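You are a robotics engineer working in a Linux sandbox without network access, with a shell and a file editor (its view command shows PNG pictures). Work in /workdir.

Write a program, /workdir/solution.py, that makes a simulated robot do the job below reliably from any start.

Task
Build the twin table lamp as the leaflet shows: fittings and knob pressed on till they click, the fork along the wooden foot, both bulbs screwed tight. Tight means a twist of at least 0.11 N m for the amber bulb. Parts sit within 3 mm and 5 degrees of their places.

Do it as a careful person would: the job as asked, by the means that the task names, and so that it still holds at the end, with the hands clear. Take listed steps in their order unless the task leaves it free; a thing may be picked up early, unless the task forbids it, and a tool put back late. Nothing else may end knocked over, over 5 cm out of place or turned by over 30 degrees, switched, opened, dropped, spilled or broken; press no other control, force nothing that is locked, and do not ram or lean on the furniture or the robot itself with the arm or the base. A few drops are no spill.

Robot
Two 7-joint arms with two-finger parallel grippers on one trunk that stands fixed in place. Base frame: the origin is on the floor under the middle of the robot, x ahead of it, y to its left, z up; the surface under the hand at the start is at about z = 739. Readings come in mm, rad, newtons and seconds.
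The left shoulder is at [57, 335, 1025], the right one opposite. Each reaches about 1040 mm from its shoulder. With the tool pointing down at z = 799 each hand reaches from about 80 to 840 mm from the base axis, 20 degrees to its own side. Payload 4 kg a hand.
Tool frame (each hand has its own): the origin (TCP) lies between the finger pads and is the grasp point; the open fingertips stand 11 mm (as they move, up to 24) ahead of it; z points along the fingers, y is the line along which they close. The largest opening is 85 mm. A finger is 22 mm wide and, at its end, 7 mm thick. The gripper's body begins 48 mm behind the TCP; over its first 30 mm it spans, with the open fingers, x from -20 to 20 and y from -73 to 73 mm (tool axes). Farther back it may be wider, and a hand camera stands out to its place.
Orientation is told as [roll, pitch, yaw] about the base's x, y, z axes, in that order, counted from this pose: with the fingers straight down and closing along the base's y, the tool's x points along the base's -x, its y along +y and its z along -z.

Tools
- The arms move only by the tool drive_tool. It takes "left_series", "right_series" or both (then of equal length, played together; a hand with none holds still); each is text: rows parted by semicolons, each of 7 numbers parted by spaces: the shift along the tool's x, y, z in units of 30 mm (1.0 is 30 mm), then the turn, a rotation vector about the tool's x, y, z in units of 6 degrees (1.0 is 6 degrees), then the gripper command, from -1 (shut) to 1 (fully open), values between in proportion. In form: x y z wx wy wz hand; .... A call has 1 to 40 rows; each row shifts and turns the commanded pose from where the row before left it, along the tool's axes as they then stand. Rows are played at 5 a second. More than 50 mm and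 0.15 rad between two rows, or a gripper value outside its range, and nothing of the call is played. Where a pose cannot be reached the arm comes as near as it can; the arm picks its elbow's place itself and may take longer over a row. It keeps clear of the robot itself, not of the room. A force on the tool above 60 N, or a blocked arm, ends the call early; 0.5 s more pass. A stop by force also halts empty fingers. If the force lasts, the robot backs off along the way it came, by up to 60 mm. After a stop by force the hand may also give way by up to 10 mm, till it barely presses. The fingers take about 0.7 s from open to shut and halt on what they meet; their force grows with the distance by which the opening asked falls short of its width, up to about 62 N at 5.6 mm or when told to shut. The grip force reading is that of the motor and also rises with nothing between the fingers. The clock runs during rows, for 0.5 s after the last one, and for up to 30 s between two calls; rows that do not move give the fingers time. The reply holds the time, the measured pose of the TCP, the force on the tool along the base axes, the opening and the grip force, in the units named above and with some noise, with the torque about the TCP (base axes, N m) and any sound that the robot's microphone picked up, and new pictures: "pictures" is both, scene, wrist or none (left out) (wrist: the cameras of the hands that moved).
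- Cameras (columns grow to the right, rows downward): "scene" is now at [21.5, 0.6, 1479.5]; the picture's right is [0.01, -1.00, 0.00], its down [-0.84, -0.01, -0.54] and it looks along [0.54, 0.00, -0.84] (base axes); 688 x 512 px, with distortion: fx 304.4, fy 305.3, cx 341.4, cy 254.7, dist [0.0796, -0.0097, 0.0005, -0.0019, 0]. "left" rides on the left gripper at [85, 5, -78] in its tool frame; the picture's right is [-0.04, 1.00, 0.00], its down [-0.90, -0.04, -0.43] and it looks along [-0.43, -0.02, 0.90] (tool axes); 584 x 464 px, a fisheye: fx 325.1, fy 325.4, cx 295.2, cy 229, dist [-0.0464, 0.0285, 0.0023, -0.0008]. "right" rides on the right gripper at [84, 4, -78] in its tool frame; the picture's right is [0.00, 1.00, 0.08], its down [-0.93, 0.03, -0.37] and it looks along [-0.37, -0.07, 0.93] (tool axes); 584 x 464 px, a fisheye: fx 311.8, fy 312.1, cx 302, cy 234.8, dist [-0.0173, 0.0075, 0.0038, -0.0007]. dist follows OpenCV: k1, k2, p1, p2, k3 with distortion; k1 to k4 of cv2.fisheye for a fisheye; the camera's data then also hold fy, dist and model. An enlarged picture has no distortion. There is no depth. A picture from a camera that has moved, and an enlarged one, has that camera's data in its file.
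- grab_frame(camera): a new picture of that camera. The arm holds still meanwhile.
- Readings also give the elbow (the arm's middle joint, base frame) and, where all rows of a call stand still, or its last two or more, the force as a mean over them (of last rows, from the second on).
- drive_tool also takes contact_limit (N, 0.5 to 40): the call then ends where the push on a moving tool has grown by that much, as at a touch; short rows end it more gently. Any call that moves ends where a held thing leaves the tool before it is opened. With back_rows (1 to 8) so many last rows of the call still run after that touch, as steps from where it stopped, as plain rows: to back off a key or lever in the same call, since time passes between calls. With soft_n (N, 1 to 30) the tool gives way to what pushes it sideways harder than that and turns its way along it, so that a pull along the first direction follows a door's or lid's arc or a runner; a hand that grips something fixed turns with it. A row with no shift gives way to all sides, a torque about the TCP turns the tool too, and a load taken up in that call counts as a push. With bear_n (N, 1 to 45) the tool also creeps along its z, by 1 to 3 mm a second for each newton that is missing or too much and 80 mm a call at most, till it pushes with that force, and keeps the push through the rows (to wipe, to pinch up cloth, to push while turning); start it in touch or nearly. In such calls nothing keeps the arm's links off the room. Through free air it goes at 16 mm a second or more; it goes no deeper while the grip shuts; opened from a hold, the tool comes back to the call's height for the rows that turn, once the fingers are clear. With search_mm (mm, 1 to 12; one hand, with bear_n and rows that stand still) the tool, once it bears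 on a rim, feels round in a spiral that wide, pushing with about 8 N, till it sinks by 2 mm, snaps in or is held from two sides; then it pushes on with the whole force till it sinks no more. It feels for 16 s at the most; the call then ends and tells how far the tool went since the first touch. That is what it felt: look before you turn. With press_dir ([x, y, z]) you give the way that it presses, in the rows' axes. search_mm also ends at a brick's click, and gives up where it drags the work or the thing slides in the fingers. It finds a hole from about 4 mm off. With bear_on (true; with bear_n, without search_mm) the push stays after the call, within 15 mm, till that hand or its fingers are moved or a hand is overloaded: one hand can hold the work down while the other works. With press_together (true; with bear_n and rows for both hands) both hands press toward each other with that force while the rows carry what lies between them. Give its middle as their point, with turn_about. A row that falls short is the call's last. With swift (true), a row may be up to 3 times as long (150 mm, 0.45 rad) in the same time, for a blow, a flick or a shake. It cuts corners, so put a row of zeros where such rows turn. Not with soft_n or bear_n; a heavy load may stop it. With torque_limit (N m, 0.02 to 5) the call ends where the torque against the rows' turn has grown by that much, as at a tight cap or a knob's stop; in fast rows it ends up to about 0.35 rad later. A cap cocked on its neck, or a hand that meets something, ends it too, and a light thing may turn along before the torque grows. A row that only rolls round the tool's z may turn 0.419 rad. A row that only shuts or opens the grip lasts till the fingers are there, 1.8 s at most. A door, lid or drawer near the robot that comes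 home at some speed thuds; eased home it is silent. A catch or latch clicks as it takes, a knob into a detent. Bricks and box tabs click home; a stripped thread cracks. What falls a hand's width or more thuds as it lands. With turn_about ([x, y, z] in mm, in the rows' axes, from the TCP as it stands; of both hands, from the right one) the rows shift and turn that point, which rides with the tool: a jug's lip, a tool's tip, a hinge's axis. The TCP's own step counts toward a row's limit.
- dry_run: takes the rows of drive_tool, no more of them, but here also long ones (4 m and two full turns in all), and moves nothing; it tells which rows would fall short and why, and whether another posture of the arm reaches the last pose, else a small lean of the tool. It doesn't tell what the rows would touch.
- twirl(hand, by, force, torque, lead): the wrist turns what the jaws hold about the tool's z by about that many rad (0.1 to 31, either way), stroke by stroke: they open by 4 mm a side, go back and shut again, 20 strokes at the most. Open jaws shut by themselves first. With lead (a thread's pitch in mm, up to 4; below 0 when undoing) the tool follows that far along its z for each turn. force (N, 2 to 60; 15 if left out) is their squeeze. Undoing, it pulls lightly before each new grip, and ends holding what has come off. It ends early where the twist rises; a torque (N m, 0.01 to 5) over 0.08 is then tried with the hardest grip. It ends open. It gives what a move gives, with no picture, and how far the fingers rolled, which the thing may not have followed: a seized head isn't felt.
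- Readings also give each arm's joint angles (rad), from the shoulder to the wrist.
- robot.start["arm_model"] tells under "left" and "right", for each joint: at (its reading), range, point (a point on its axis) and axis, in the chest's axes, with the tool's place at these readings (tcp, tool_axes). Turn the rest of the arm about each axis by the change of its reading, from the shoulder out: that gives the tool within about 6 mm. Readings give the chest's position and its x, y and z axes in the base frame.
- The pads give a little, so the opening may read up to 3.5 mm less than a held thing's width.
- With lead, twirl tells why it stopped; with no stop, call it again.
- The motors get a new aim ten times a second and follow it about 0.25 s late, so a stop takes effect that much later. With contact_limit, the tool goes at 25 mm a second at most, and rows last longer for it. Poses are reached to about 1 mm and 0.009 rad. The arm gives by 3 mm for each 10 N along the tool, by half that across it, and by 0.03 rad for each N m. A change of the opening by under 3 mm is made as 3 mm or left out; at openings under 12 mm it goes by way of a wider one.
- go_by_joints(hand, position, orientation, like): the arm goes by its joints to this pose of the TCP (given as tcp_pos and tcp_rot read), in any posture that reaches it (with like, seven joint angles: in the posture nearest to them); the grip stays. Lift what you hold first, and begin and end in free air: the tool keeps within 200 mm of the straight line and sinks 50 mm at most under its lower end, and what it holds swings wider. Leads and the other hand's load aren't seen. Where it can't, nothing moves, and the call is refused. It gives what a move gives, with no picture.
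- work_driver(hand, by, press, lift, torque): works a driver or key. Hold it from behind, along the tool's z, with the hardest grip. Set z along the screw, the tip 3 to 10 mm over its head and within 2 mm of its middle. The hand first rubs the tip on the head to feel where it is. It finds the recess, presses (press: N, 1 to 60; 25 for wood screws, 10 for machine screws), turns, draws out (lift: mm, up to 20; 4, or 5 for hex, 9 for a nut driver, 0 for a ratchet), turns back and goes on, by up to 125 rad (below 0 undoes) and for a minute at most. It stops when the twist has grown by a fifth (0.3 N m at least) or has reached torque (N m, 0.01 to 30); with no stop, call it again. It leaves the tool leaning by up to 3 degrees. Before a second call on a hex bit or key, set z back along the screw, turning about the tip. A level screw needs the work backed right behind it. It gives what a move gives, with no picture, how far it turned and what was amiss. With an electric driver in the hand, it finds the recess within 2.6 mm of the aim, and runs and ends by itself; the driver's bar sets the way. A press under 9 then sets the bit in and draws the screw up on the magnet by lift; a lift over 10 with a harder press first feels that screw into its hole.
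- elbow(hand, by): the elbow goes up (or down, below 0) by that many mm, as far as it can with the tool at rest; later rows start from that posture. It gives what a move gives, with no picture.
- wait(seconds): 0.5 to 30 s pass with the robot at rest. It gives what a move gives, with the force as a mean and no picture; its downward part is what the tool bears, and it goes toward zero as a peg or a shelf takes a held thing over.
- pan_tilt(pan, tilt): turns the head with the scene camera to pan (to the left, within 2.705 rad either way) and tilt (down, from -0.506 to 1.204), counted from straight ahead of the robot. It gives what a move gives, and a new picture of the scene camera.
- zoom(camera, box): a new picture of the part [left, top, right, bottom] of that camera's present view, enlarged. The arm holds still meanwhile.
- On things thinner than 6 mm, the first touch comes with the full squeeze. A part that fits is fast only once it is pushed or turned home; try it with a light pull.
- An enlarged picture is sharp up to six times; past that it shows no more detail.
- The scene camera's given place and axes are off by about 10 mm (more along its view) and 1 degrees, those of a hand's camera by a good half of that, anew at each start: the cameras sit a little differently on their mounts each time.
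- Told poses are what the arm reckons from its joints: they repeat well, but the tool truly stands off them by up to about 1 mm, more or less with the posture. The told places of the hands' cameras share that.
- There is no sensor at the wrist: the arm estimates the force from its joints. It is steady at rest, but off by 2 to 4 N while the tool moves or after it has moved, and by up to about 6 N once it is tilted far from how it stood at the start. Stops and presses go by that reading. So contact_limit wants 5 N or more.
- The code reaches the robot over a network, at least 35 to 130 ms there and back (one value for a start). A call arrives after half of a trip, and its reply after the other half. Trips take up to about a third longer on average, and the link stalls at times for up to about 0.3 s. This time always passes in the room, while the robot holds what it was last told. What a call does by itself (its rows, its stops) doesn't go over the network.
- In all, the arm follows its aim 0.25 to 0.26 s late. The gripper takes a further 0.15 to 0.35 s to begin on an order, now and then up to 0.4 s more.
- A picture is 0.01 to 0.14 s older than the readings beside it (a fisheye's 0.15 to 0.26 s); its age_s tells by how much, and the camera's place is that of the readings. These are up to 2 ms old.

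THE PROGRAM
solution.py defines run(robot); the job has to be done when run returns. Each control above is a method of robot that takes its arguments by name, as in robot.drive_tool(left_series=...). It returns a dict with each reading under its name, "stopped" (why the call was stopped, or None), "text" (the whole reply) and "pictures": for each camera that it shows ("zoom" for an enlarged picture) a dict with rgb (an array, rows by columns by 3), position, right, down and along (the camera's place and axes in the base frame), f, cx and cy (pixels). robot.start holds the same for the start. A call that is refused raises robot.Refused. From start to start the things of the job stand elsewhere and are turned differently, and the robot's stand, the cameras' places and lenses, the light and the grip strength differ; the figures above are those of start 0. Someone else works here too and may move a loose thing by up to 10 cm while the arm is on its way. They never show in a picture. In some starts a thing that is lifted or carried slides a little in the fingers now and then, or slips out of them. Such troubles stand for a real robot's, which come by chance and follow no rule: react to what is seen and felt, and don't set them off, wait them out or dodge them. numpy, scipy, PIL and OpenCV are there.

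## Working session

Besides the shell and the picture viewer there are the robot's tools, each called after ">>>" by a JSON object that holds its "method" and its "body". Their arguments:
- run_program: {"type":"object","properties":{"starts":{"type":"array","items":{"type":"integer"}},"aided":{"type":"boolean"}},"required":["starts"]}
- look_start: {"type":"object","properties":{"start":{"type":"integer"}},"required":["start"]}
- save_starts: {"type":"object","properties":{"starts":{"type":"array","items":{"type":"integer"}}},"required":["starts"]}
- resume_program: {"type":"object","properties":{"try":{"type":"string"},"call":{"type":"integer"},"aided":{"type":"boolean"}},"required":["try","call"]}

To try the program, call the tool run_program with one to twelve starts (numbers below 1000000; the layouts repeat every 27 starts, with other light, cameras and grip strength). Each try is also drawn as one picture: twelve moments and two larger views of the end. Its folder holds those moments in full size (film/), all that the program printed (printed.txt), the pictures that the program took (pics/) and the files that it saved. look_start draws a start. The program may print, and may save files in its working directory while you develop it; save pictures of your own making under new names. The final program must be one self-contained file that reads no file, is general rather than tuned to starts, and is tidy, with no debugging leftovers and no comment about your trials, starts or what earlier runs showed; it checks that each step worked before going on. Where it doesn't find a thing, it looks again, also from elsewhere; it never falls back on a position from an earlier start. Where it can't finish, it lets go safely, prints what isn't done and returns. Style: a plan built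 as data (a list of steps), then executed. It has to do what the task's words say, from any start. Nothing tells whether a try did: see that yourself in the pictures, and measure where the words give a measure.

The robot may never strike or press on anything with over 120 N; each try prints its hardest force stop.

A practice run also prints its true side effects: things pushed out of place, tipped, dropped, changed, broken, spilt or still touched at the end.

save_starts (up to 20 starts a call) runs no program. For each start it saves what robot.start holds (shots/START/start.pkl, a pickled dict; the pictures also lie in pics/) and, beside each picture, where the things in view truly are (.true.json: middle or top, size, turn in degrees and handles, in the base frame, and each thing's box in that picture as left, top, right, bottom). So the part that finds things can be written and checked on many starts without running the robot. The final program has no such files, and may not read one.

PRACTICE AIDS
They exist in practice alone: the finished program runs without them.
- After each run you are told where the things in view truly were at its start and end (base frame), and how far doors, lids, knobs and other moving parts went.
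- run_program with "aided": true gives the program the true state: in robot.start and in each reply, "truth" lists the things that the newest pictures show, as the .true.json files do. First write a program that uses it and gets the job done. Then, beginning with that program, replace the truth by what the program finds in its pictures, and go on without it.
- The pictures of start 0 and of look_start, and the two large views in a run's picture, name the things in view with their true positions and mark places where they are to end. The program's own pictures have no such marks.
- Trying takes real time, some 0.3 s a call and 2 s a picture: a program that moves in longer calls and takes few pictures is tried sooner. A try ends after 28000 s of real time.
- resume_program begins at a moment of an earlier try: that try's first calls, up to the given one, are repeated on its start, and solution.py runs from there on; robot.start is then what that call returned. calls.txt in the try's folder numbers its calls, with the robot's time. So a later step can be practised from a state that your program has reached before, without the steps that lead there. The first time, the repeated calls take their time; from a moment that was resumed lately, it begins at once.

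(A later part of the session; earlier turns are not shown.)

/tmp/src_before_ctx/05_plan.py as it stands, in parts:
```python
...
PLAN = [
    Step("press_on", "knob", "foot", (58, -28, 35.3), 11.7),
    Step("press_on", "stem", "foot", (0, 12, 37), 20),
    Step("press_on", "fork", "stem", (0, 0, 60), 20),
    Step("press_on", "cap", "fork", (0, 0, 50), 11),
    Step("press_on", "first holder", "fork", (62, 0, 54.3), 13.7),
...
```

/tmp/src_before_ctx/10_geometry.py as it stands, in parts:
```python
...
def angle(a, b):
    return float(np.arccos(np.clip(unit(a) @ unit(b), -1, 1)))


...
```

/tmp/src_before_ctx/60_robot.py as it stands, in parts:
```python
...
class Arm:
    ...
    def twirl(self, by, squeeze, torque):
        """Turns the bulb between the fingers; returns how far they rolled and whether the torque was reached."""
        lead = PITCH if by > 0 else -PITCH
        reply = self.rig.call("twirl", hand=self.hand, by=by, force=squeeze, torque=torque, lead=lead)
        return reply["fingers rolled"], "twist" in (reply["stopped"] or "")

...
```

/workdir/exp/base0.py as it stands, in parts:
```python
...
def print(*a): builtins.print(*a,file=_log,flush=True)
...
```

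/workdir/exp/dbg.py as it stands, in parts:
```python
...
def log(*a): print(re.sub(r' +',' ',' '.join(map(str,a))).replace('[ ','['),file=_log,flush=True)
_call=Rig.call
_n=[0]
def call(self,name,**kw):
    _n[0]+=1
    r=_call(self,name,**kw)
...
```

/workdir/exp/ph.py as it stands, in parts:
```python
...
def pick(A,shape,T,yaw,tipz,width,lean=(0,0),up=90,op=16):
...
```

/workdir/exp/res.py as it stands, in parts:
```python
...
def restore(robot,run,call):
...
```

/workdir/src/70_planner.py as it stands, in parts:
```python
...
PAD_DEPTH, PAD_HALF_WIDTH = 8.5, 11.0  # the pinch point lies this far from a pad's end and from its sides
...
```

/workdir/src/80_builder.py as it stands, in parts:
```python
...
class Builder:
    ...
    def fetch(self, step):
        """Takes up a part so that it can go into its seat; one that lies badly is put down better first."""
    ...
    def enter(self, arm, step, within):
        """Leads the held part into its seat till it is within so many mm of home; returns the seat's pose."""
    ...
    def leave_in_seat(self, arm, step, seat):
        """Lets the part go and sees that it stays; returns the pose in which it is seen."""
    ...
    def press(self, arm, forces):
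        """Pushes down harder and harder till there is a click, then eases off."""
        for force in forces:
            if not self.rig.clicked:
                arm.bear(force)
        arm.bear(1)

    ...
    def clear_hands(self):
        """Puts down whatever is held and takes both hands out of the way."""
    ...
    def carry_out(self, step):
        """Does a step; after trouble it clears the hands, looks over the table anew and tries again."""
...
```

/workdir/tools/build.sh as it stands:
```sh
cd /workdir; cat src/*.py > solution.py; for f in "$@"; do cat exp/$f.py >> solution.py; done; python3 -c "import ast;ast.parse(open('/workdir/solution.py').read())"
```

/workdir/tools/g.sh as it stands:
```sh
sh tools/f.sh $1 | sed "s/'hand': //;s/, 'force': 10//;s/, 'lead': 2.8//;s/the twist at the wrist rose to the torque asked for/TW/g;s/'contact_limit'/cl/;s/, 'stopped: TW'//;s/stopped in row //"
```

View /workdir/runs/042_start41/film.png

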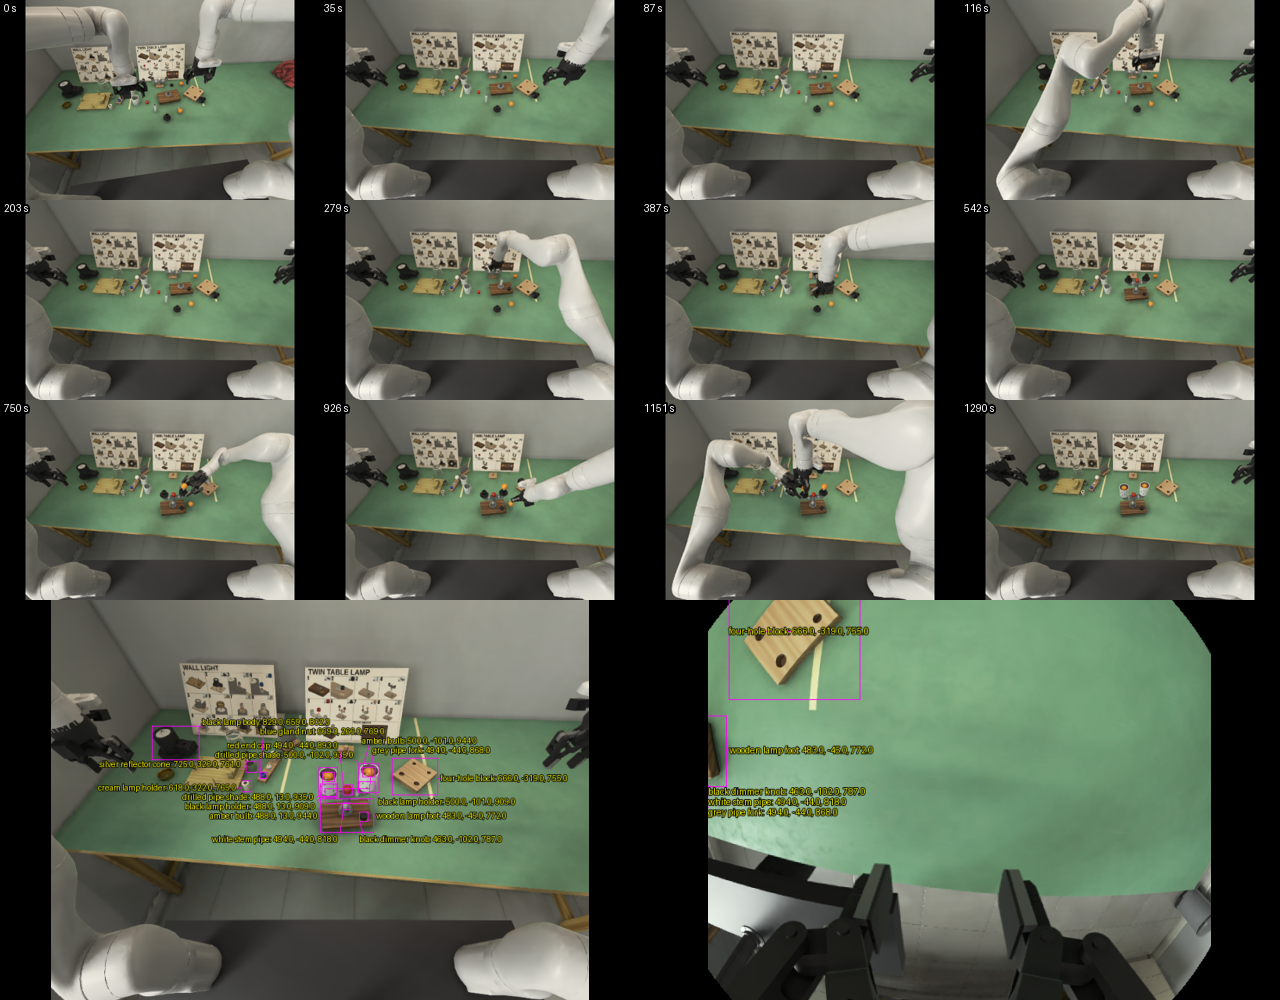

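```bash
cd /workdir; for s in 44 71 41 42 39; do echo == $s snaps $(grep -c 'heard: snap' runs/042_start$s/log.txt) thuds $(grep -c thud runs/042_start$s/log.txt); grep -E 'TROUBLE|CRASH|END|crack' runs/042_start$s/log.txt; grep -E 'twirl' runs/042_start$s/log.txt | sed -E 's/ t [0-9.]+ .*J \[[^]]*\]//' | cut -c1-170; done; cat tools/h.sh
```

```text
== 44 snaps 6 thuds 0
END cpu 162 rss 435
 #382 twirl l {'hand': 'left', 'by': 21.0, 'force': 10, 'torque': 0.06, 'lead': 2.8} the twist at the wrist rose to the torque asked for ['fingers rolled: 14.696', 'strok
 #383 twirl l {'hand': 'left', 'by': 1.5, 'force': 25, 'torque': 0.3, 'lead': 2.8} the twist at the wrist rose to the torque asked for ['fingers rolled: 0.192', 'strokes:
 #384 twirl l {'hand': 'left', 'by': 1.5, 'force': 25, 'torque': 0.3, 'lead': 2.8} the twist at the wrist rose to the torque asked for ['fingers rolled: 0.017', 'strokes:
 #449 twirl l {'hand': 'left', 'by': 21.0, 'force': 10, 'torque': 0.06, 'lead': 2.8} the twist at the wrist rose to the torque asked for ['fingers rolled: 15.045', 'strok
 #450 twirl l {'hand': 'left', 'by': 1.5, 'force': 25, 'torque': 0.3, 'lead': 2.8} the twist at the wrist rose to the torque asked for ['fingers rolled: 0.035', 'strokes:
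== 71 snaps 6 thuds 0
END cpu 184 rss 428
 #383 twirl l {'hand': 'left', 'by': 21.0, 'force': 10, 'torque': 0.06, 'lead': 2.8} the twist at the wrist rose to the torque asked for ['fingers rolled: 14.87', 'stroke
 #384 twirl l {'hand': 'left', 'by': 1.5, 'force': 25, 'torque': 0.3, 'lead': 2.8} the twist at the wrist rose to the torque asked for ['fingers rolled: 0.192', 'strokes:
 #385 twirl l {'hand': 'left', 'by': 1.5, 'force': 25, 'torque': 0.3, 'lead': 2.8} the twist at the wrist rose to the torque asked for ['fingers rolled: 0.017', 'strokes:
 #479 twirl l {'hand': 'left', 'by': 21.0, 'force': 10, 'torque': 0.06, 'lead': 2.8} the twist at the wrist rose to the torque asked for ['fingers rolled: 14.765', 'strok
 #480 twirl l {'hand': 'left', 'by': 1.5, 'force': 25, 'torque': 0.3, 'lead': 2.8} the twist at the wrist rose to the torque asked for ['fingers rolled: 0.192', 'strokes:
 #481 twirl l {'hand': 'left', 'by': 1.5, 'force': 25, 'torque': 0.3, 'lead': 2.8} the twist at the wrist rose to the torque asked for ['fingers rolled: 0.0', 'strokes: 2
== 41 snaps 6 thuds 0
END cpu 189 rss 429
 #390 twirl l {'hand': 'left', 'by': 21.0, 'force': 10, 'torque': 0.06, 'lead': 2.8} the twist at the wrist rose to the torque asked for ['fingers rolled: 13.963', 'strok
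 #391 twirl l {'hand': 'left', 'by': 1.5, 'force': 25, 'torque': 0.3, 'lead': 2.8} the twist at the wrist rose to the torque asked for ['fingers rolled: 0.192', 'strokes:
 #392 twirl l {'hand': 'left', 'by': 1.5, 'force': 25, 'torque': 0.3, 'lead': 2.8} the twist at the wrist rose to the torque asked for ['fingers rolled: 0.017', 'strokes:
 #475 twirl r {'hand': 'right', 'by': 21.0, 'force': 10, 'torque': 0.06, 'lead': 2.8} ['fingers rolled: 12.741', 'strokes: 5']
 #476 twirl r {'hand': 'right', 'by': 1.5, 'force': 25, 'torque': 0.3, 'lead': 2.8} ['fingers rolled: 1.501', 'strokes: 2']
 #477 twirl r {'hand': 'right', 'by': 1.5, 'force': 25, 'torque': 0.3, 'lead': 2.8} the twist at the wrist rose to the torque asked for ['fingers rolled: 0.367', 'strokes
 #478 twirl r {'hand': 'right', 'by': 1.5, 'force': 25, 'torque': 0.3, 'lead': 2.8} the twist at the wrist rose to the torque asked for ['fingers rolled: 0.035', 'strokes
== 42 snaps 6 thuds 0
END cpu 138 rss 439
 #359 twirl l {'hand': 'left', 'by': 21.0, 'force': 10, 'torque': 0.06, 'lead': 2.8} the twist at the wrist rose to the torque asked for ['fingers rolled: 12.793', 'strok
 #360 twirl l {'hand': 'left', 'by': 1.5, 'force': 25, 'torque': 0.3, 'lead': 2.8} the twist at the wrist rose to the torque asked for ['fingers rolled: 0.035', 'strokes:
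 #455 twirl r {'hand': 'right', 'by': 21.0, 'force': 10, 'torque': 0.06, 'lead': 2.8} the twist at the wrist rose to the torque asked for ['fingers rolled: 12.462', 'stro
 #456 twirl r {'hand': 'right', 'by': 1.5, 'force': 25, 'torque': 0.3, 'lead': 2.8} the twist at the wrist rose to the torque asked for ['fingers rolled: 0.035', 'strokes
== 39 snaps 6 thuds 0
END cpu 137 rss 433
 #342 twirl r {'hand': 'right', 'by': 21.0, 'force': 10, 'torque': 0.06, 'lead': 2.8} ['fingers rolled: 15.708', 'strokes: 6']
 #343 twirl r {'hand': 'right', 'by': 1.5, 'force': 25, 'torque': 0.3, 'lead': 2.8} ['fingers rolled: 1.501', 'strokes: 2']
 #344 twirl r {'hand': 'right', 'by': 1.5, 'force': 25, 'torque': 0.3, 'lead': 2.8} the twist at the wrist rose to the torque asked for ['fingers rolled: 0.628', 'strokes
 #345 twirl r {'hand': 'right', 'by': 1.5, 'force': 25, 'torque': 0.3, 'lead': 2.8} the twist at the wrist rose to the torque asked for ['fingers rolled: 0.035', 'strokes
 #447 twirl l {'hand': 'left', 'by': 21.0, 'force': 10, 'torque': 0.06, 'lead': 2.8} ['fingers rolled: 12.566', 'strokes: 5']
 #448 twirl l {'hand': 'left', 'by': 1.5, 'force': 25, 'torque': 0.3, 'lead': 2.8} ['fingers rolled: 1.501', 'strokes: 2']
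 #449 twirl l {'hand': 'left', 'by': 1.5, 'force': 25, 'torque': 0.3, 'lead': 2.8} ['fingers rolled: 1.501', 'strokes: 2']
 #450 twirl l {'hand': 'left', 'by': 1.5, 'force': 25, 'torque': 0.3, 'lead': 2.8} ['fingers rolled: 1.501', 'strokes: 2']
 #451 twirl l {'hand': 'left', 'by': 1.5, 'force': 25, 'torque': 0.3, 'lead': 2.8} the twist at the wrist rose to the torque asked for ['fingers rolled: 0.89', 'strokes: 
 #452 twirl l {'hand': 'left', 'by': 1.5, 'force': 25, 'torque': 0.3, 'lead': 2.8} the twist at the wrist rose to the torque asked for ['fingers rolled: 0.017', 'strokes:
sh tools/g.sh runs/$1 | grep -v "fit spot_foot" | grep -v "{cl: 12}.*gap [0-9.]* *$" | cut -c1-170
```

```bash
cd /workdir && python - <<'EOF'
import glob,re
out=[]
for f in sorted(glob.glob('runs/0[2-4]*/log.txt')):
    tot=[];last=-9
    for l in open(f):
        m=re.match(r" #(\d+) twirl.*fingers rolled: (-?[\d.]+)",l)
        if m:
            n=int(m[1])
            if n>last+4: tot.append(0)
            tot[-1]+=float(m[2]);last=n
    if tot: out.append(f.split('/')[1].replace('_start',':')+' '+'/'.join(f'{t:.1f}' for t in tot))
print('; '.join(out))
EOF
```

```text
020:29 13.0/13.0; 020:30 15.9/0.1/15.9/0.4/0.1; 020:32 13.3/0.0/13.3/0.0; 020:33 13.2/13.2; 020:35 14.2/14.2; 020:36 15.9/0.4/0.4/0.2/15.9/0.4/0.4/0.2; 023:34 13.6/13.5; 023:37 14.2/14.3; 023:38 17.0/16.8; 023:54 13.0/13.0; 023:58 13.5/13.4; 023:60 13.4/13.5; 024:34 13.8/13.7; 024:55 13.5/13.6; 024:56 13.1/12.8; 024:60 13.3/13.3; 024:63 16.6/16.6; 028:34 13.8/13.5; 028:56 13.1/12.8; 028:83 12.9/13.0; 028:84 18.3/18.4; 028:86 12.9/13.1; 028:89 14.2/14.2; 034:140 13.0/12.8; 034:141 13.5/13.3; 034:162 13.3/13.0; 034:190 13.7/13.6; 034:194 13.0/13.0; 034:83 12.9; 035:108 13.3/13.0; 035:116 13.9/14.0; 035:146 17.0/16.8; 035:192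 18.3/18.1; 035:218 12.8/13.3; 035:83 13.3/13.0; 036:112 13.4/-2.7/-2.8/12.0; 036:118 14.3/14.4; 040:12 17.9/18.0; 040:15 12.8/12.8; 042:39 17.9/18.0; 042:41 14.2/14.6; 042:42 12.8/12.5; 042:44 14.9/15.1; 042:71 15.1/15.0
```

```bash
cd /workdir && grep -n 'STEP' runs/042_start44/log.txt; grep -A12 'STEP press_on cap' runs/042_start44/log.txt | cut -c1-150;  grep -B4 'STEP press_on cap' runs/042_start44/log.txt | cut -c1-150; for s in 44 42 39; do grep -B1 'heard: snap' runs/042_start$s/log.txt | grep snap | cut -c1-50; done
```

```text
4:STEP press_on knob call 3 cpu 0
94:STEP press_on stem call 99 cpu 53
144:STEP press_on fork call 142 cpu 60
190:STEP press_on cap call 182 cpu 65
221:STEP press_on first holder call 208 cpu 75
268:STEP press_on second holder call 249 cpu 95
319:STEP screw_in first bulb call 294 cpu 105
425:STEP screw_in second bulb call 392 cpu 131
501:STEP set_on first shade call 459 cpu 145
532:STEP set_on second shade call 486 cpu 155
563:STEP straighten fork call 513 cpu 159
STEP press_on cap call 182 cpu 65
 #183 l t 360.4 [468.8 559.7 1021.2] F [0.4 0.3 -1.8] gap 0.0 J [-0.2 0.4 0.5 1.4 -0.2 1.3 0.7] 
 #184 dry_run l every row is in reach
way 401 left cost 1.8 width 25 lean 8 8 [369.1 88.4 763. ] [668.6 18.8 899.8]
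 #185 l t 375.3 [373.5 94.4 825.3] F [1. 0.5 -1.1] gap 36.7 J [0.4 0.5 -0.2 2. -0.1 0.6 1.6] 
fit sight cap [186] d [-0. -0.6 0. ] rot [0. -0. -0.] m 0.88
 #187 l t 376.8 [370.8 91.4 794.8] F [0.6 0.5 -0.5] gap 36.7 J [0.4 0.6 -0.2 2. -0.1 0.5 1.6] 
fit sight cap [188] d [-0.2 0.6 0. ] rot [0. -0. -0.] m 0.92
 #189 l {'contact_limit': 8} t 380.1 [369.7 89.3 762.9] F [0.5 -0.1 -0.4] gap 36.7 J [0.4 0.7 -0.2 2. -0.1 0.4 1.6] 
 #190 l t 381.1 [368.7 88.4 763.2] F [0.3 0.3 -0.2] gap 36.7 J [0.4 0.7 -0.2 2. -0.1 0.4 1.6] 
 #191 l t 382.9 [368.7 88.4 763.3] F [0.4 0.4 0.1] gap 25.0 J [0.4 0.7 -0.2 2. -0.1 0.4 1.6] 
 #192 l t 384.8 [369.2 88.4 794.8] F [0.5 1.4 -1.6] gap 25.0 J [0.4 0.6 -0.2 2. -0.1 0.5 1.6] 
fit sight_load cap [193] d [0.1 0.8 0.2] rot [0. 0. 0.] m 0.85
fit spot_foot foot [179] d [1.6 -0.4 0. ] rot [0. 0. 0.2] m 0.76
 #180 l {'bear_n': 25} t 351.9 [668. 19.5 907.5] F [-8.7 4. 23.4] gap 0.0 J [0.6 0.9 0.2 0.9 -0.2 1.2 0.2] ['heard: snap']
 #181 l {'bear_n': 1} t 353.7 [667.3 19.7 907.6] F [0.2 -0.3 1.1] gap 0.0 J [0.6 0.9 0.2 0.9 -0.2 1.2 0.2] 
 #182 l t 356.2 [659.5 23.7 968.9] F [1.2 0.8 -0.7] gap 0.0 J [0.6 0.8 0.2 0.8 -0.2 1.3 0.2] 
STEP press_on cap call 182 cpu 65
 #97 r {'bear_n': 25} t 211.2 [636. -38.2 807.7] F
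 #140 l {'bear_n': 45} t 287.7 [669.7 18.6 868.2] 
 #180 l {'bear_n': 25} t 351.9 [668. 19.5 907.5] F
 #204 l {'bear_n': 14} t 398.7 [669.3 18.9 900.4] 
 #247 r {'bear_n': 35} t 484.2 [672.5 -44.9 943.8]
 #292 l {'bear_n': 35} t 563.3 [667. 78.6 943.8] F
 #99 l {'bear_n': 45} t 219.3 [539. 41.2 823.3] F 
 #136 l {'bear_n': 35} t 282.5 [586.8 87. 884.5] F
 #176 l {'bear_n': 35} t 344.5 [586.5 87.5 924.9] 
 #213 l {'bear_n': 35} t 409.6 [587.8 87.3 932.8] 
 #253 l {'bear_n': 35} t 480.9 [575.7 26.3 961.5] 
 #301 l t 560.8 [597.9 148.9 961.2] F [-8.7 6.7 45
 #86 r {'bear_n': 22} t 192.1 [544. 69.7 797.8] F 
 #126 r {'bear_n': 35} t 261.7 [489.3 29.9 873.1] 
 #153 l {'bear_n': 14} t 301.8 [486. 31.3 905.9] F
 #181 r {'contact_limit': 6} t 351.6 [488.7 29.8 9
 #210 l {'bear_n': 14} t 399.9 [508.7 87. 934.2] F
 #243 r {'bear_n': 22} t 451.2 [469. -28.8 935. ] 
```

```bash
cd /workdir && grep 'STEP press_on cap' runs/042_start42/log.txt; cat > exp/e17.py <<'EOF'

def run(robot):
    b=restore(robot,'042_start42',178);B=b.bench;b.watchful=True;step=PLAN[3]
    def tr(s):
        r=robot.grab_frame(camera='scene')
        print(s,[(t['name'],t['centre'],t['tilt']) for t in r['truth'] if 'cap' in t['name'] or 'fork' in t['name'] or 'foot' in t['name']],b.rig.clicked)
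    arm=b.fetch(step)
    seat=b.enter(arm,step,step.depth*B.scale-3);b.press(arm,(14,22));b.leave_in_seat(arm,step,seat)
    b.clear_hands();tr('left unclicked')
    print(b.carry_out(step),b.doubts);b.clear_hands();tr('after 1')
    print(b.carry_out(step),b.doubts);b.clear_hands();tr('after 2')
EOF
sh tools/build.sh dbg res e17
```

```text
STEP press_on cap call 178 cpu 65
```

>>> {"method": "resume_program", "body": {"try": "042_start42", "call": 178, "aided": true}}

```text
start 42: the program ran to its end; ended at 900 s after 283 calls; force stops 0; side effects: none; picture: runs/043_start42/film.png
truly, at the start (base frame, mm): wooden lamp foot middle [575.0, 91.0, 776.0], turned -100.0 degrees; drilled pipe shade middle [438.0, 147.0, 782.0], turned -162.0 degrees; drilled pipe shade middle [743.0, 337.0, 782.0], turned 154.0 degrees; black dimmer knob middle [686.0, 227.0, 757.0], turned 7.0 degrees; white stem pipe middle [527.0, 229.0, 787.0], turned -62.0 degrees; grey pipe fork middle [757.0, 156.0, 794.0], turned -122.0 degrees; red end cap middle [555.0, 374.0, 758.0], turned 50.0 degrees; black lamp holder middle [762.0, -99.0, 771.0], turned 123.0 degrees; amber bulb middle [478.0, -30.0, 762.0], turned -81.0 degrees; black lamp holder middle [665.0, -188.0, 771.0], turned -4.0 degrees; amber bulb middle [704.0, 39.0, 762.0], turned 70.0 degrees; blue gland nut middle [545.0, 426.0, 772.0], turned -88.0 degrees; white cable gland middle [595.0, 428.0, 768.0], turned -88.0 degrees; cream lamp holder middle [526.0, 515.0, 767.0], turned -98.0 degrees; drilled parts block middle [595.0, 428.0, 760.0], turned -88.0 degrees; opal bulb middle [648.0, 431.0, 780.0], turned -88.0 degrees
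truly, at the end (base frame, mm): wooden lamp foot middle [577.0, 92.0, 776.0], turned -101.0 degrees; drilled pipe shade middle [438.0, 147.0, 782.0], turned -162.0 degrees; drilled pipe shade middle [743.0, 337.0, 782.0], turned 154.0 degrees; black dimmer knob middle [540.0, 42.0, 790.0], turned -9.0 degrees; white stem pipe middle [588.0, 89.0, 822.0], turned -81.0 degrees; grey pipe fork middle [588.0, 89.0, 874.0], turned -101.0 degrees; red end cap middle [588.0, 89.0, 899.0], turned -110.0 degrees; black lamp holder middle [762.0, -99.0, 771.0], turned 123.0 degrees; amber bulb middle [478.0, -30.0, 762.0], turned -81.0 degrees; black lamp holder middle [665.0, -188.0, 771.0], turned -4.0 degrees; amber bulb middle [704.0, 39.0, 762.0], turned 69.0 degrees; cream lamp holder middle [526.0, 515.0, 767.0], turned -98.0 degrees; blue gland nut middle [545.0, 426.0, 772.0], turned -88.0 degrees; silver reflector cone middle [615.0, 522.0, 763.0], turned 78.0 degrees; white cable gland middle [595.0, 428.0, 768.0], turned -88.0 degrees; drilled parts block middle [595.0, 428.0, 760.0], turned -88.0 degrees
left unclicked [('wooden lamp foot', [575.0, 91.0, 776.0], 0), ('grey pipe fork', [586.0, 89.0, 874.0], 0), ('red end cap', [586.0, 89.0, 900.0], 0)] False
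True []
after 1 [('wooden lamp foot', [575.0, 91.0, 776.0], 0), ('grey pipe fork', [586.0, 89.0, 874.0], 0), ('red end cap', [586.0, 89.0, 899.0], 0)] True
cap: the cap has not clicked home
cap: the cap has not clicked home
True ['the cap sits home, but no click was heard']
after 2 [('wooden lamp foot', [577.0, 92.0, 776.0], 0), ('grey pipe fork', [588.0, 89.0, 874.0], 0), ('red end cap', [588.0, 89.0, 899.0], 0)] False
```

```bash
cd /workdir && sh tools/h.sh 043_start42 | grep -E "STEP|cl: 7|cl: 25|bear|snap|TROUBLE|togo|cl: 8|update cap" | cut -c1-130 | head -70
```

```text
 #8 l {cl: 8} t 367.4 [556.3 373.6 776.3] F [-1. 0.5 3.5] gap 38.1 
togo 14.0 side [-0. -0.1]
togo -1.2 side [0.2 -0.2]
 #22 l {'bear_n': 14} t 387.6 [586.9 88.4 917.9] F [-4.4 0.8 14.6] gap 25.6 
 #23 l {'bear_n': 22} t 389.3 [586.8 88.3 917.8] F [-5.2 1.7 22.3] gap 25.6 
 #24 l {'bear_n': 1} t 391.1 [586.5 88.6 919.9] F [-2. -1.4 2.1] gap 25.6 
togo 0.7 side [0.1 0. ]
STEP press_on cap call 28 cpu 6
 #34 l {cl: 8} t 409.3 [585.7 87.4 919.8] F [-1.5 -0.7 3.2] gap 38.1 
 #36 l {cl: 7} t 414.2 [585.9 87. 951.7] F [-1.2 -0.5 -0.3] gap 25.6 
 #58 l {cl: 8} t 465.4 [349.2 -74.3 776.1] F [-1.2 0.2 1.9] gap 38.4 
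togo 14.5 side [0. -0.2]
togo -1.2 side [-0.1 -0.3]
 #72 l {'bear_n': 14} t 482.8 [586.6 87.8 918.2] F [-1.8 2.2 13.7] gap 25.6 
 #73 l {'bear_n': 22} t 484.6 [586.9 87.7 918.1] F [-4.4 3.5 22.5] gap 25.6 
 #74 l {'bear_n': 1} t 486.3 [586. 88.3 919.5] F [-1. 0.3 1.5] gap 25.6 
togo -0.1 side [-0.5 0.1]
 #83 l {cl: 8} t 504.2 [586.9 87.2 934.2] F [-1.3 0.7 2.3] gap 0.0 16 (left hand): TOUCH 
 #85 l {'bear_n': 25} t 506.2 [587.2 86.9 933.8] F [-5.6 3.7 25. ] gap 0.0 
 #86 l {'bear_n': 35} t 508.0 [587.1 87. 932.9] F [-8.3 5.3 35.1] gap 0.0 ['heard: snap']
 #87 l {'bear_n': 1} t 509.7 [586.5 87.8 934.2] F [-0.2 0.5 1.4] gap 0.0 
STEP press_on cap call 89 cpu 19
 #95 l {cl: 8} t 526.8 [586. 87.2 920.1] F [-2.4 0. 2.2] gap 38.1 
 #97 l {cl: 7} t 530.0 [586.5 87.3 920.5] F [1.3 -1.2 -0.9] gap 25.6 5 (left hand): TOUCH 
 #98 l {cl: 25} t 530.8 [586.5 87.3 920.5] F [2.2 -0.8 1.8] gap 25.6 
 #107 l {cl: 8} t 549.3 [586.6 86.3 933.1] F [-0.8 0.9 3.6] gap 0.0 15 (left hand): TOUCH 
 #109 l {'bear_n': 25} t 551.2 [586.9 86. 932.9] F [-5.1 4.1 24.6] gap 0.0 
 #110 l {'bear_n': 35} t 553.0 [587.2 86.1 932.9] F [-8.2 4.1 35.6] gap 0.0 
 #111 l {'bear_n': 45} t 554.7 [587.5 85.8 932.8] F [-11.2 5.9 45.5] gap 0.0 
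 #112 l {'bear_n': 45} t 556.5 [587.6 85.8 932.8] F [-11.3 5.9 45.6] gap 0.0 
 #114 l {'bear_n': 1} t 560.0 [586.7 86.4 933.2] F [-1.2 0.2 1.7] gap 0.0 
TROUBLE the cap has not clicked home
fit update cap [148, 167] d [-0.3 -0. -1.4] rot [0.6 -0.6 0. ] m 0.66
 #181 l {cl: 8} t 702.1 [587.6 86.2 918.8] F [-1.5 -0.4 2.2] gap 37.8 
 #184 l {cl: 7} t 706.2 [587.7 87.5 918.4] F [-0.1 1.2 2.9] gap 25.6 4 (left hand): TOUCH 
 #185 l {cl: 25} t 707.0 [587.6 87.4 918.4] F [0.5 2.1 2.9] gap 25.6 
 #193 l {cl: 8} t 724.2 [588.1 88.3 933.3] F [-2.1 0. 2.9] gap 0.0 15 (left hand): TOUCH 
 #195 l {'bear_n': 25} t 726.2 [588.4 88.1 933.1] F [-5.3 0.5 24.6] gap 0.0 
 #196 l {'bear_n': 35} t 727.9 [588.9 87.6 932.9] F [-8.6 2.1 36. ] gap 0.0 
 #197 l {'bear_n': 45} t 729.7 [589. 87.4 932.8] F [-10.2 3.6 45.4] gap 0.0 
 #198 l {'bear_n': 45} t 731.4 [589. 87.4 932.8] F [-10.2 3.6 45.4] gap 0.0 
 #200 l {'bear_n': 1} t 734.9 [588.4 87.9 933.2] F [-1.1 0. 2.2] gap 0.0 
TROUBLE the cap has not clicked home
fit update cap [251, 249] d [0.2 -2.2 -1.2] rot [-1. -2.5 -0. ] m 0.75
 #257 l {cl: 8} t 860.9 [588.6 88.1 919.3] F [-0.6 -0.8 2.6] gap 37.8 
 #260 l {cl: 7} t 865.0 [588. 89.1 918.2] F [0.2 0.7 1.3] gap 25.6 4 (left hand): TOUCH 
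 #261 l {cl: 25} t 865.7 [588.2 88.9 918.2] F [-0.5 2.1 1.2] gap 25.6 
 #269 l {cl: 8} t 883.1 [588.4 89.2 932.9] F [-0.9 -0.5 2.7] gap 0.0 15 (left hand): TOUCH 
 #271 l {'bear_n': 25} t 885.1 [588.8 88.9 932.7] F [-5. 1.1 24.2] gap 0.0 
 #272 l {'bear_n': 35} t 886.9 [589.4 88.5 932.8] F [-8.5 2.7 35.7] gap 0.0 
 #273 l {'bear_n': 45} t 888.6 [589.5 88.4 932.7] F [-10.4 4. 45.4] gap 0.0 
 #274 l {'bear_n': 45} t 890.4 [589.5 88.3 932.7] F [-10.3 4. 45.4] gap 0.0 
 #276 l {'bear_n': 1} t 893.9 [588.5 89. 933.9] F [-0.7 0.3 1.2] gap 0.0 
```

```bash
cd /workdir && python tools/sub.py <<'EOF'
@@@ src/80_builder.py
<<<<
        if not self.rig.clicked and abs(proud) > 2 + PAD_HALF_WIDTH * angle(way.pick[:3, 2], -Z):
====
        if not self.rig.clicked and not -4 < proud < 2 + PAD_HALF_WIDTH * angle(way.pick[:3, 2], -Z):
>>>>
EOF
grep -n 'proud' src/80_builder.py; cat src/25_parts.py | head -62; sh tools/build.sh dbg
```

```text
436:        proud = (way.arm.pose @ way.hold.held)[2, 3] - home
438:        if not self.rig.clicked and not -4 < proud < 2 + PAD_HALF_WIDTH * angle(way.pick[:3, 2], -Z):
# ---------------------------------------------------------------- the kit, at its drawn size

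def arc(radius, height, first, last, count):
    return [(max(radius * np.cos(a), 0).round(6), height + radius * np.sin(a))
            for a in np.radians(np.linspace(first, last, count))]


def fork_arm(side):
    outward = shift([0, 0, 34.5]) @ turn(Y * side * np.pi / 2)
    bend = [shift([side * (48 + 14 * np.sin(a)), 0, 48.5 - 14 * np.cos(a)]) @ turn(Y * side * (np.pi / 2 - a))
            for a in np.radians([15, 45, 75])]
    return [rod("pale", 13.6, 0, 26, outward, rims=(2,)),
            rod("pale", 10, 24, 40, outward, rims=()),
            rod("pale", 13.6, 38, 48, outward, rims=(1,)),
            *(rod("pale", 13.3, -6.5, 6.5, at, rims=()) for at in bend),
            Lathe("pale", [(0, 48), (13.7, 48), (13.7, 68), (11.2, 68), (10.2, 67), (10.2, 54), (0, 54)], (2, 4),
                  shift([side * 62, 0, 0]))]


SHAPES = {
    "foot": Shape(
        Box("brown", (179.4, 109.4, 30), shift([0, 0, 18.6]), 3),
        rod("pale", 26, 34, 37, shift([0, 12, 0])),
        tube("pale", 10.15, 13.75, 37, 57, shift([0, 12, 0]), rims=(2, 3)),
        rod("brass", 16, 33, 34.2, shift([58, -28, 0]), rims=(2,)),
        rod("brass", 3, 33, 47, shift([58, -28, 0]), rims=())),
    "knob": Shape(Lathe("black", [(0, 13), (3.2, 13), (3.2, 0), (14, 0), (14, 17), (12.5, 18.5), (0, 18.5)],
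                        (2, 3, 4))),
    "stem": Shape(Lathe("pale", [(7.85, 0), (8.9, 0), (9.95, 1), (9.95, 79), (8.9, 80), (7.85, 80)], (0, 2, 3, 5))),
    "fork": Shape(
        Lathe("pale", [(0, 20), (10.2, 20), (10.2, 0), (13.75, 0), (13.75, 49), (0, 49)], (2, 3, 4)),
        rod("pale", 10, 49, 61), *fork_arm(1), *fork_arm(-1)),
    "cap": Shape(Lathe("red", [(0, 12), (10.2, 12), (10.2, 0), (13.5, 0), (13.5, 16.5), (10.5, 19.6), (0, 20.5)],
                       (2, 3))),
    "holder": Shape(Lathe("black", [(0, 0), (9, 0), (10, 1), (10, 14), (28, 14), (28, 17), (25, 17), (25, 22), (23, 25),
                                    (14, 25), (14, 48), (8.4, 48), (7.3, 47), (7.3, 32), (0, 32)],
                          (2, 4, 5, 7, 8, 10, 11))),
    "bulb": Shape(
        Lathe("pale", [(0, 0), (3, 0), (6.6, 4), (6.6, 16), (0, 16)]),
        Lathe("pale", [(0, 16), (7, 16), (9, 18), (13.5, 27), (0, 27)], (1, 3)),
        Lathe("amber", [(0, 27), (13.5, 27), *arc(18, 40, -30, 90, 33)])),
    "shade": Shape(tube("pale", 25.5, 28, 0, 70)),
}

BORES = {"knob": 3.2, "cap": 10.2}  # the radius of the hole in their underside

# The tilts, in degrees about its own x axis, at which each part can come to rest.
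REST_TILTS = {"foot": (0,), "fork": (0, 90, 180), "shade": (0, 90), "holder": (0, 36, 114, 180), "bulb": (0, 74),
              "stem": (0, 90), "cap": (0, 90, 180), "knob": (0, 90, 180)}


def rest_turns(kind, tilt):
    """The ways in which a part can be turned when it rests at that tilt."""
    yaws = np.radians(np.arange(0, 360, 10)) if tilt % 180 or kind in ("foot", "fork") else [0]
    return [turn(Z * yaw) @ turn(X * np.radians(tilt)) for yaw in yaws]


def table_tilts(kind):
    """The tilts at which a part can be put on the bare table."""
    return [tilt for tilt in REST_TILTS[kind] if tilt or kind != "bulb"]
```

>>> {"method": "run_program", "body": {"starts": [18,19,20,21,22,23]}}

```text
start 18: the program ran to its end; ended at 1056 s after 464 calls; force stops 0; side effects: none; picture: runs/044_start18/film.png
truly, at the start (base frame, mm): wooden lamp foot middle [579.0, -62.0, 773.0], turned -89.0 degrees; drilled pipe shade middle [428.0, -154.0, 780.0], turned -55.0 degrees; drilled pipe shade middle [775.0, 208.0, 780.0], turned 174.0 degrees; black dimmer knob middle [426.0, 183.0, 755.0], turned 122.0 degrees; white stem pipe middle [468.0, 22.0, 784.0], turned -79.0 degrees; grey pipe fork middle [729.0, -26.0, 792.0], turned 92.0 degrees; red end cap middle [650.0, 182.0, 756.0], turned -130.0 degrees; black lamp holder middle [801.0, -334.0, 769.0], turned 5.0 degrees; amber bulb middle [761.0, -212.0, 760.0], turned -59.0 degrees; black lamp holder middle [511.0, -252.0, 769.0], turned 143.0 degrees; amber bulb middle [711.0, -116.0, 760.0], turned 50.0 degrees; opal bulb middle [585.0, 208.0, 778.0], turned -117.0 degrees; blue gland nut middle [493.0, 255.0, 770.0], turned -117.0 degrees; white cable gland middle [537.0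, 232.0, 766.0], turned -117.0 degrees; drilled parts block middle [537.0, 232.0, 757.0], turned -117.0 degrees; cream lamp holder middle [451.0, 341.0, 765.0], turned -61.0 degrees
truly, at the end (base frame, mm): wooden lamp foot middle [579.0, -62.0, 773.0], turned -90.0 degrees; drilled pipe shade middle [591.0, -121.0, 942.0], turned -70.0 degrees; drilled pipe shade middle [590.0, -1.0, 942.0], turned 115.0 degrees; black dimmer knob middle [552.0, -118.0, 788.0], turned 97.0 degrees; white stem pipe middle [591.0, -61.0, 820.0], turned -97.0 degrees; grey pipe fork middle [591.0, -61.0, 873.0], turned 90.0 degrees; red end cap middle [591.0, -61.0, 898.0], turned -175.0 degrees; black lamp holder middle [590.0, -2.0, 915.0], turned 40.0 degrees; amber bulb middle [590.0, -2.0, 951.0], turned -162.0 degrees; black lamp holder middle [591.0, -121.0, 915.0], turned 142.0 degrees; amber bulb middle [591.0, -121.0, 951.0], turned -91.0 degrees; black lamp body middle [638.0, 700.0, 804.0], turned -131.0 degrees; cream lamp holder middle [451.0, 341.0, 765.0], turned -61.0 degrees; slim shade jar middle [674.0, 379.0, 793.0], turned -99.0 degrees; silver reflector cone middle [559.0, 315.0, 762.0], turned 65.0 degrees; blue gland nut middle [493.0, 255.0, 770.0], turned -117.0 degrees
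The lamp is built.

start 19: the program ran to its end; ended at 1200 s after 488 calls; force stops 0; side effects: none; picture: runs/044_start19/film.png
truly, at the start (base frame, mm): wooden lamp foot middle [579.0, -25.0, 765.0], turned -76.0 degrees; drilled pipe shade middle [419.0, 247.0, 771.0], turned 132.0 degrees; drilled pipe shade middle [679.0, 189.0, 771.0], turned 12.0 degrees; black dimmer knob middle [466.0, 52.0, 748.0], turned 38.0 degrees; white stem pipe middle [518.0, 106.0, 776.0], turned -100.0 degrees; grey pipe fork middle [740.0, -9.0, 783.0], turned 172.0 degrees; red end cap middle [740.0, 200.0, 748.0], turned 160.0 degrees; black lamp holder middle [708.0, -183.0, 761.0], turned 177.0 degrees; amber bulb middle [466.0, -63.0, 752.0], turned -119.0 degrees; black lamp holder middle [465.0, -177.0, 761.0], turned -14.0 degrees; amber bulb middle [792.0, -254.0, 752.0], turned -23.0 degrees; blue gland nut middle [539.0, 253.0, 762.0], turned -50.0 degrees; white cable gland middle [576.0, 283.0, 758.0], turned -50.0 degrees; opal bulb middle [615.0, 316.0, 770.0], turned -50.0 degrees; drilled parts block middle [576.0, 283.0, 750.0], turned -50.0 degrees; four-hole block middle [591.0, -233.0, 748.0], turned 83.0 degrees
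truly, at the end (base frame, mm): wooden lamp foot middle [541.0, 24.0, 765.0], turned -77.0 degrees; drilled pipe shade middle [564.0, -29.0, 927.0], turned 102.0 degrees; drilled pipe shade middle [538.0, 82.0, 927.0], turned -2.0 degrees; black dimmer knob middle [528.0, -35.0, 780.0], turned 22.0 degrees; white stem pipe middle [551.0, 26.0, 810.0], turned -116.0 degrees; grey pipe fork middle [551.0, 26.0, 861.0], turned 104.0 degrees; red end cap middle [551.0, 26.0, 885.0], turned 99.0 degrees; black lamp holder middle [538.0, 82.0, 901.0], turned -167.0 degrees; amber bulb middle [538.0, 82.0, 936.0], turned -29.0 degrees; black lamp holder middle [565.0, -29.0, 901.0], turned 1.0 degrees; amber bulb middle [565.0, -29.0, 936.0], turned 149.0 degrees; cream lamp holder middle [499.0, 414.0, 758.0], turned -100.0 degrees; slim shade jar middle [685.0, 447.0, 787.0], turned -53.0 degrees; silver reflector cone middle [596.0, 416.0, 756.0], turned 82.0 degrees; black lamp body middle [638.0, 739.0, 795.0], turned -64.0 degrees; opal bulb middle [615.0, 316.0, 770.0], turned -50.0 degrees
The lamp is built.

start 20: the program ran to its end; ended at 1126 s after 497 calls; force stops 0; side effects: none; picture: runs/044_start20/film.png
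truly, at the start (base frame, mm): wooden lamp foot middle [612.0, -121.0, 764.0], turned -108.0 degrees; drilled pipe shade middle [516.0, 66.0, 770.0], turned 137.0 degrees; drilled pipe shade middle [497.0, -152.0, 770.0], turned 22.0 degrees; black dimmer knob middle [644.0, -9.0, 746.0], turned 91.0 degrees; white stem pipe middle [537.0, -52.0, 774.0], turned -62.0 degrees; grey pipe fork middle [783.0, -71.0, 787.0], turned -73.0 degrees; red end cap middle [704.0, -121.0, 747.0], turned 141.0 degrees; black lamp holder middle [461.0, -279.0, 759.0], turned 144.0 degrees; amber bulb middle [744.0, -198.0, 751.0], turned -30.0 degrees; black lamp holder middle [494.0, -392.0, 759.0], turned 124.0 degrees; amber bulb middle [793.0, -315.0, 751.0], turned -67.0 degrees; blue gland nut middle [551.0, 197.0, 760.0], turned -102.0 degrees; opal bulb middle [648.0, 176.0, 768.0], turned -102.0 degrees; white cable gland middle [598.0, 187.0, 757.0], turned -102.0 degrees; drilled parts block middle [598.0, 187.0, 748.0], turned -102.0 degrees; four-hole block middle [673.0, -351.0, 746.0], turned -133.0 degrees
truly, at the end (base frame, mm): wooden lamp foot middle [616.0, -159.0, 764.0], turned -106.0 degrees; drilled pipe shade middle [611.0, -217.0, 925.0], turned 107.0 degrees; drilled pipe shade middle [642.0, -107.0, 925.0], turned 7.0 degrees; black dimmer knob middle [577.0, -203.0, 778.0], turned 46.0 degrees; white stem pipe middle [627.0, -162.0, 808.0], turned -76.0 degrees; grey pipe fork middle [627.0, -162.0, 859.0], turned -105.0 degrees; red end cap middle [627.0, -162.0, 883.0], turned -145.0 degrees; black lamp holder middle [612.0, -217.0, 899.0], turned 143.0 degrees; amber bulb middle [642.0, -107.0, 934.0], turned 22.0 degrees; black lamp holder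 middle [642.0, -107.0, 899.0], turned 139.0 degrees; amber bulb middle [612.0, -217.0, 934.0], turned 144.0 degrees; black lamp body middle [790.0, 559.0, 793.0], turned -66.0 degrees; four-hole block middle [673.0, -351.0, 746.0], turned -133.0 degrees; cream lamp holder middle [624.0, 285.0, 756.0], turned -103.0 degrees
knob: the lamp has been moved
The lamp is built.

start 21: the program ran to its end; ended at 1228 s after 530 calls; force stops 0; side effects: none; picture: runs/044_start21/film.png
truly, at the start (base frame, mm): wooden lamp foot middle [431.0, 6.0, 758.0], turned -92.0 degrees; drilled pipe shade middle [395.0, 208.0, 765.0], turned 102.0 degrees; drilled pipe shade middle [716.0, 260.0, 765.0], turned -49.0 degrees; black dimmer knob middle [673.0, 173.0, 739.0], turned -148.0 degrees; white stem pipe middle [630.0, 125.0, 769.0], turned -103.0 degrees; grey pipe fork middle [722.0, 18.0, 777.0], turned -174.0 degrees; red end cap middle [460.0, 199.0, 740.0], turned -52.0 degrees; black lamp holder middle [699.0, -115.0, 754.0], turned 90.0 degrees; amber bulb middle [432.0, -207.0, 744.0], turned 133.0 degrees; black lamp holder middle [607.0, 36.0, 754.0], turned 167.0 degrees; amber bulb middle [730.0, -279.0, 744.0], turned -149.0 degrees; four-hole block middle [624.0, -225.0, 740.0], turned -101.0 degrees; opal bulb middle [596.0, 243.0, 763.0], turned -138.0 degrees; blue gland nut middle [526.0, 321.0, 755.0], turned -138.0 degrees; white cable gland middle [560.0, 283.0, 751.0], turned -138.0 degrees; drilled parts block middle [560.0, 283.0, 742.0], turned -138.0 degrees
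truly, at the end (base frame, mm): wooden lamp foot middle [431.0, 6.0, 758.0], turned -93.0 degrees; drilled pipe shade middle [439.0, -54.0, 929.0], turned 72.0 degrees; drilled pipe shade middle [445.0, 66.0, 929.0], turned -93.0 degrees; black dimmer knob middle [401.0, -50.0, 773.0], turned -149.0 degrees; white stem pipe middle [442.0, 5.0, 806.0], turned -134.0 degrees; grey pipe fork middle [442.0, 5.0, 859.0], turned 88.0 degrees; red end cap middle [442.0, 5.0, 884.0], turned -98.0 degrees; black lamp holder middle [445.0, 66.0, 902.0], turned 122.0 degrees; amber bulb middle [440.0, -55.0, 938.0], turned 136.0 degrees; black lamp holder middle [440.0, -55.0, 902.0], turned 151.0 degrees; amber bulb middle [445.0, 66.0, 938.0], turned -149.0 degrees; cream lamp holder middle [523.0, 433.0, 750.0], turned -38.0 degrees; black lamp body middle [656.0, 704.0, 790.0], turned -75.0 degrees; silver reflector cone middle [627.0, 429.0, 747.0], turned 59.0 degrees; blue gland nut middle [526.0, 321.0, 755.0], turned -138.0 degrees; slim shade jar middle [735.0, 491.0, 775.0], turned -52.0 degrees
knob: the knob is not where it was
The lamp is built.

start 22: the program ran to its end; ended at 1457 s after 616 calls; force stops 0; side effects: none; picture: runs/044_start22/film.png
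truly, at the start (base frame, mm): wooden lamp foot middle [591.0, 21.0, 763.0], turned -5.0 degrees; drilled pipe shade middle [585.0, 219.0, 769.0], turned 110.0 degrees; drilled pipe shade middle [740.0, 302.0, 769.0], turned -97.0 degrees; black dimmer knob middle [472.0, 189.0, 745.0], turned 51.0 degrees; white stem pipe middle [567.0, 128.0, 773.0], turned -71.0 degrees; grey pipe fork middle [734.0, 84.0, 786.0], turned -79.0 degrees; red end cap middle [651.0, 295.0, 746.0], turned 8.0 degrees; black lamp holder middle [436.0, -33.0, 758.0], turned -143.0 degrees; amber bulb middle [755.0, -54.0, 750.0], turned 83.0 degrees; black lamp holder middle [503.0, -186.0, 758.0], turned -82.0 degrees; amber bulb middle [713.0, -217.0, 750.0], turned 1.0 degrees; opal bulb middle [573.0, 364.0, 767.0], turned -31.0 degrees; white cable gland middle [547.0, 320.0, 756.0], turned -31.0 degrees; blue gland nut middle [523.0, 278.0, 759.0], turned -31.0 degrees; cream lamp holder middle [481.0, 380.0, 755.0], turned -34.0 degrees; drilled parts block middle [547.0, 320.0, 747.0], turned -31.0 degrees
truly, at the end (base frame, mm): wooden lamp foot middle [591.0, 21.0, 763.0], turned -5.0 degrees; drilled pipe shade middle [649.0, 28.0, 926.0], turned 110.0 degrees; drilled pipe shade middle [535.0, 37.0, 926.0], turned -156.0 degrees; black dimmer knob middle [643.0, -9.0, 777.0], turned 36.0 degrees; white stem pipe middle [592.0, 33.0, 808.0], turned -85.0 degrees; grey pipe fork middle [592.0, 33.0, 858.0], turned -5.0 degrees; red end cap middle [592.0, 33.0, 883.0], turned 67.0 degrees; black lamp holder middle [649.0, 28.0, 900.0], turned -127.0 degrees; amber bulb middle [648.0, 28.0, 935.0], turned -18.0 degrees; black lamp holder middle [535.0, 37.0, 900.0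], turned -53.0 degrees; amber bulb middle [535.0, 36.0, 934.0], turned 107.0 degrees; silver reflector cone middle [610.0, 468.0, 751.0], turned 75.0 degrees; slim shade jar middle [697.0, 583.0, 784.0], turned -63.0 degrees; cream lamp holder middle [481.0, 380.0, 755.0], turned -34.0 degrees; opal bulb middle [573.0, 364.0, 767.0], turned -31.0 degrees; white cable gland middle [547.0, 320.0, 756.0], turned -31.0 degrees
first holder: the first holder has not clicked home
first holder: the first holder has not clicked home
The lamp is built.

start 23: the program ran to its end; ended at 2304 s after 1079 calls; force stops 0; side effects: none; picture: runs/044_start23/film.png
truly, at the start (base frame, mm): wooden lamp foot middle [587.0, -8.0, 777.0], turned -177.0 degrees; drilled pipe shade middle [572.0, 96.0, 783.0], turned -89.0 degrees; drilled pipe shade middle [701.0, 292.0, 783.0], turned 16.0 degrees; black dimmer knob middle [777.0, -83.0, 758.0], turned 57.0 degrees; white stem pipe middle [607.0, 252.0, 787.0], turned -74.0 degrees; grey pipe fork middle [758.0, 165.0, 801.0], turned -94.0 degrees; red end cap middle [540.0, 269.0, 759.0], turned -147.0 degrees; black lamp holder middle [507.0, -172.0, 772.0], turned 94.0 degrees; amber bulb middle [733.0, 12.0, 763.0], turned -90.0 degrees; black lamp holder middle [431.0, -183.0, 772.0], turned -172.0 degrees; amber bulb middle [741.0, -251.0, 763.0], turned -33.0 degrees; blue gland nut middle [570.0, 349.0, 773.0], turned -60.0 degrees; white cable gland middle [613.0, 373.0, 769.0], turned -60.0 degrees; cream lamp holder middle [489.0, 418.0, 768.0], turned -40.0 degrees; drilled parts block middle [613.0, 373.0, 761.0], turned -60.0 degrees; opal bulb middle [658.0, 399.0, 781.0], turned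 -60.0 degrees
truly, at the end (base frame, mm): wooden lamp foot middle [587.0, -7.0, 777.0], turned -177.0 degrees; drilled pipe shade middle [572.0, 96.0, 783.0], turned -89.0 degrees; drilled pipe shade middle [701.0, 292.0, 783.0], turned 16.0 degrees; black dimmer knob middle [531.0, 16.0, 791.0], turned 72.0 degrees; white stem pipe middle [588.0, -19.0, 823.0], turned 175.0 degrees; grey pipe fork middle [588.0, -19.0, 875.0], turned -177.0 degrees; red end cap middle [588.0, -19.0, 900.0], turned -162.0 degrees; black lamp holder middle [645.0, -17.0, 922.0], turned 110.0 degrees; amber bulb middle [733.0, 12.0, 763.0], turned -90.0 degrees; black lamp holder middle [529.0, -22.0, 917.0], turned -141.0 degrees; amber bulb middle [741.0, -251.0, 763.0], turned -33.0 degrees; cream lamp holder middle [489.0, 418.0, 768.0], turned -40.0 degrees; silver reflector cone middle [597.0, 465.0, 765.0], turned 53.0 degrees; slim shade jar middle [700.0, 556.0, 792.0], turned -118.0 degrees; opal bulb middle [658.0, 399.0, 781.0], turned -60.0 degrees; blue gland nut middle [570.0, 349.0, 773.0], turned -60.0 degrees
stem: the stem slipped out of the fingers
stem: the stem slipped out of the fingers
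second holder: the second holder has not clicked home
second holder: the second holder has not clicked home
second holder: the second holder has not clicked home
second holder: the second holder has not clicked home
second holder: the second holder has not clicked home
second holder: the second holder has not clicked home
second holder: the second holder has not clicked home
second holder: the second holder has not clicked home
Not done: press_on second holder; screw_in first bulb; screw_in second bulb; set_on first shade; set_on second shade; straighten fork
```

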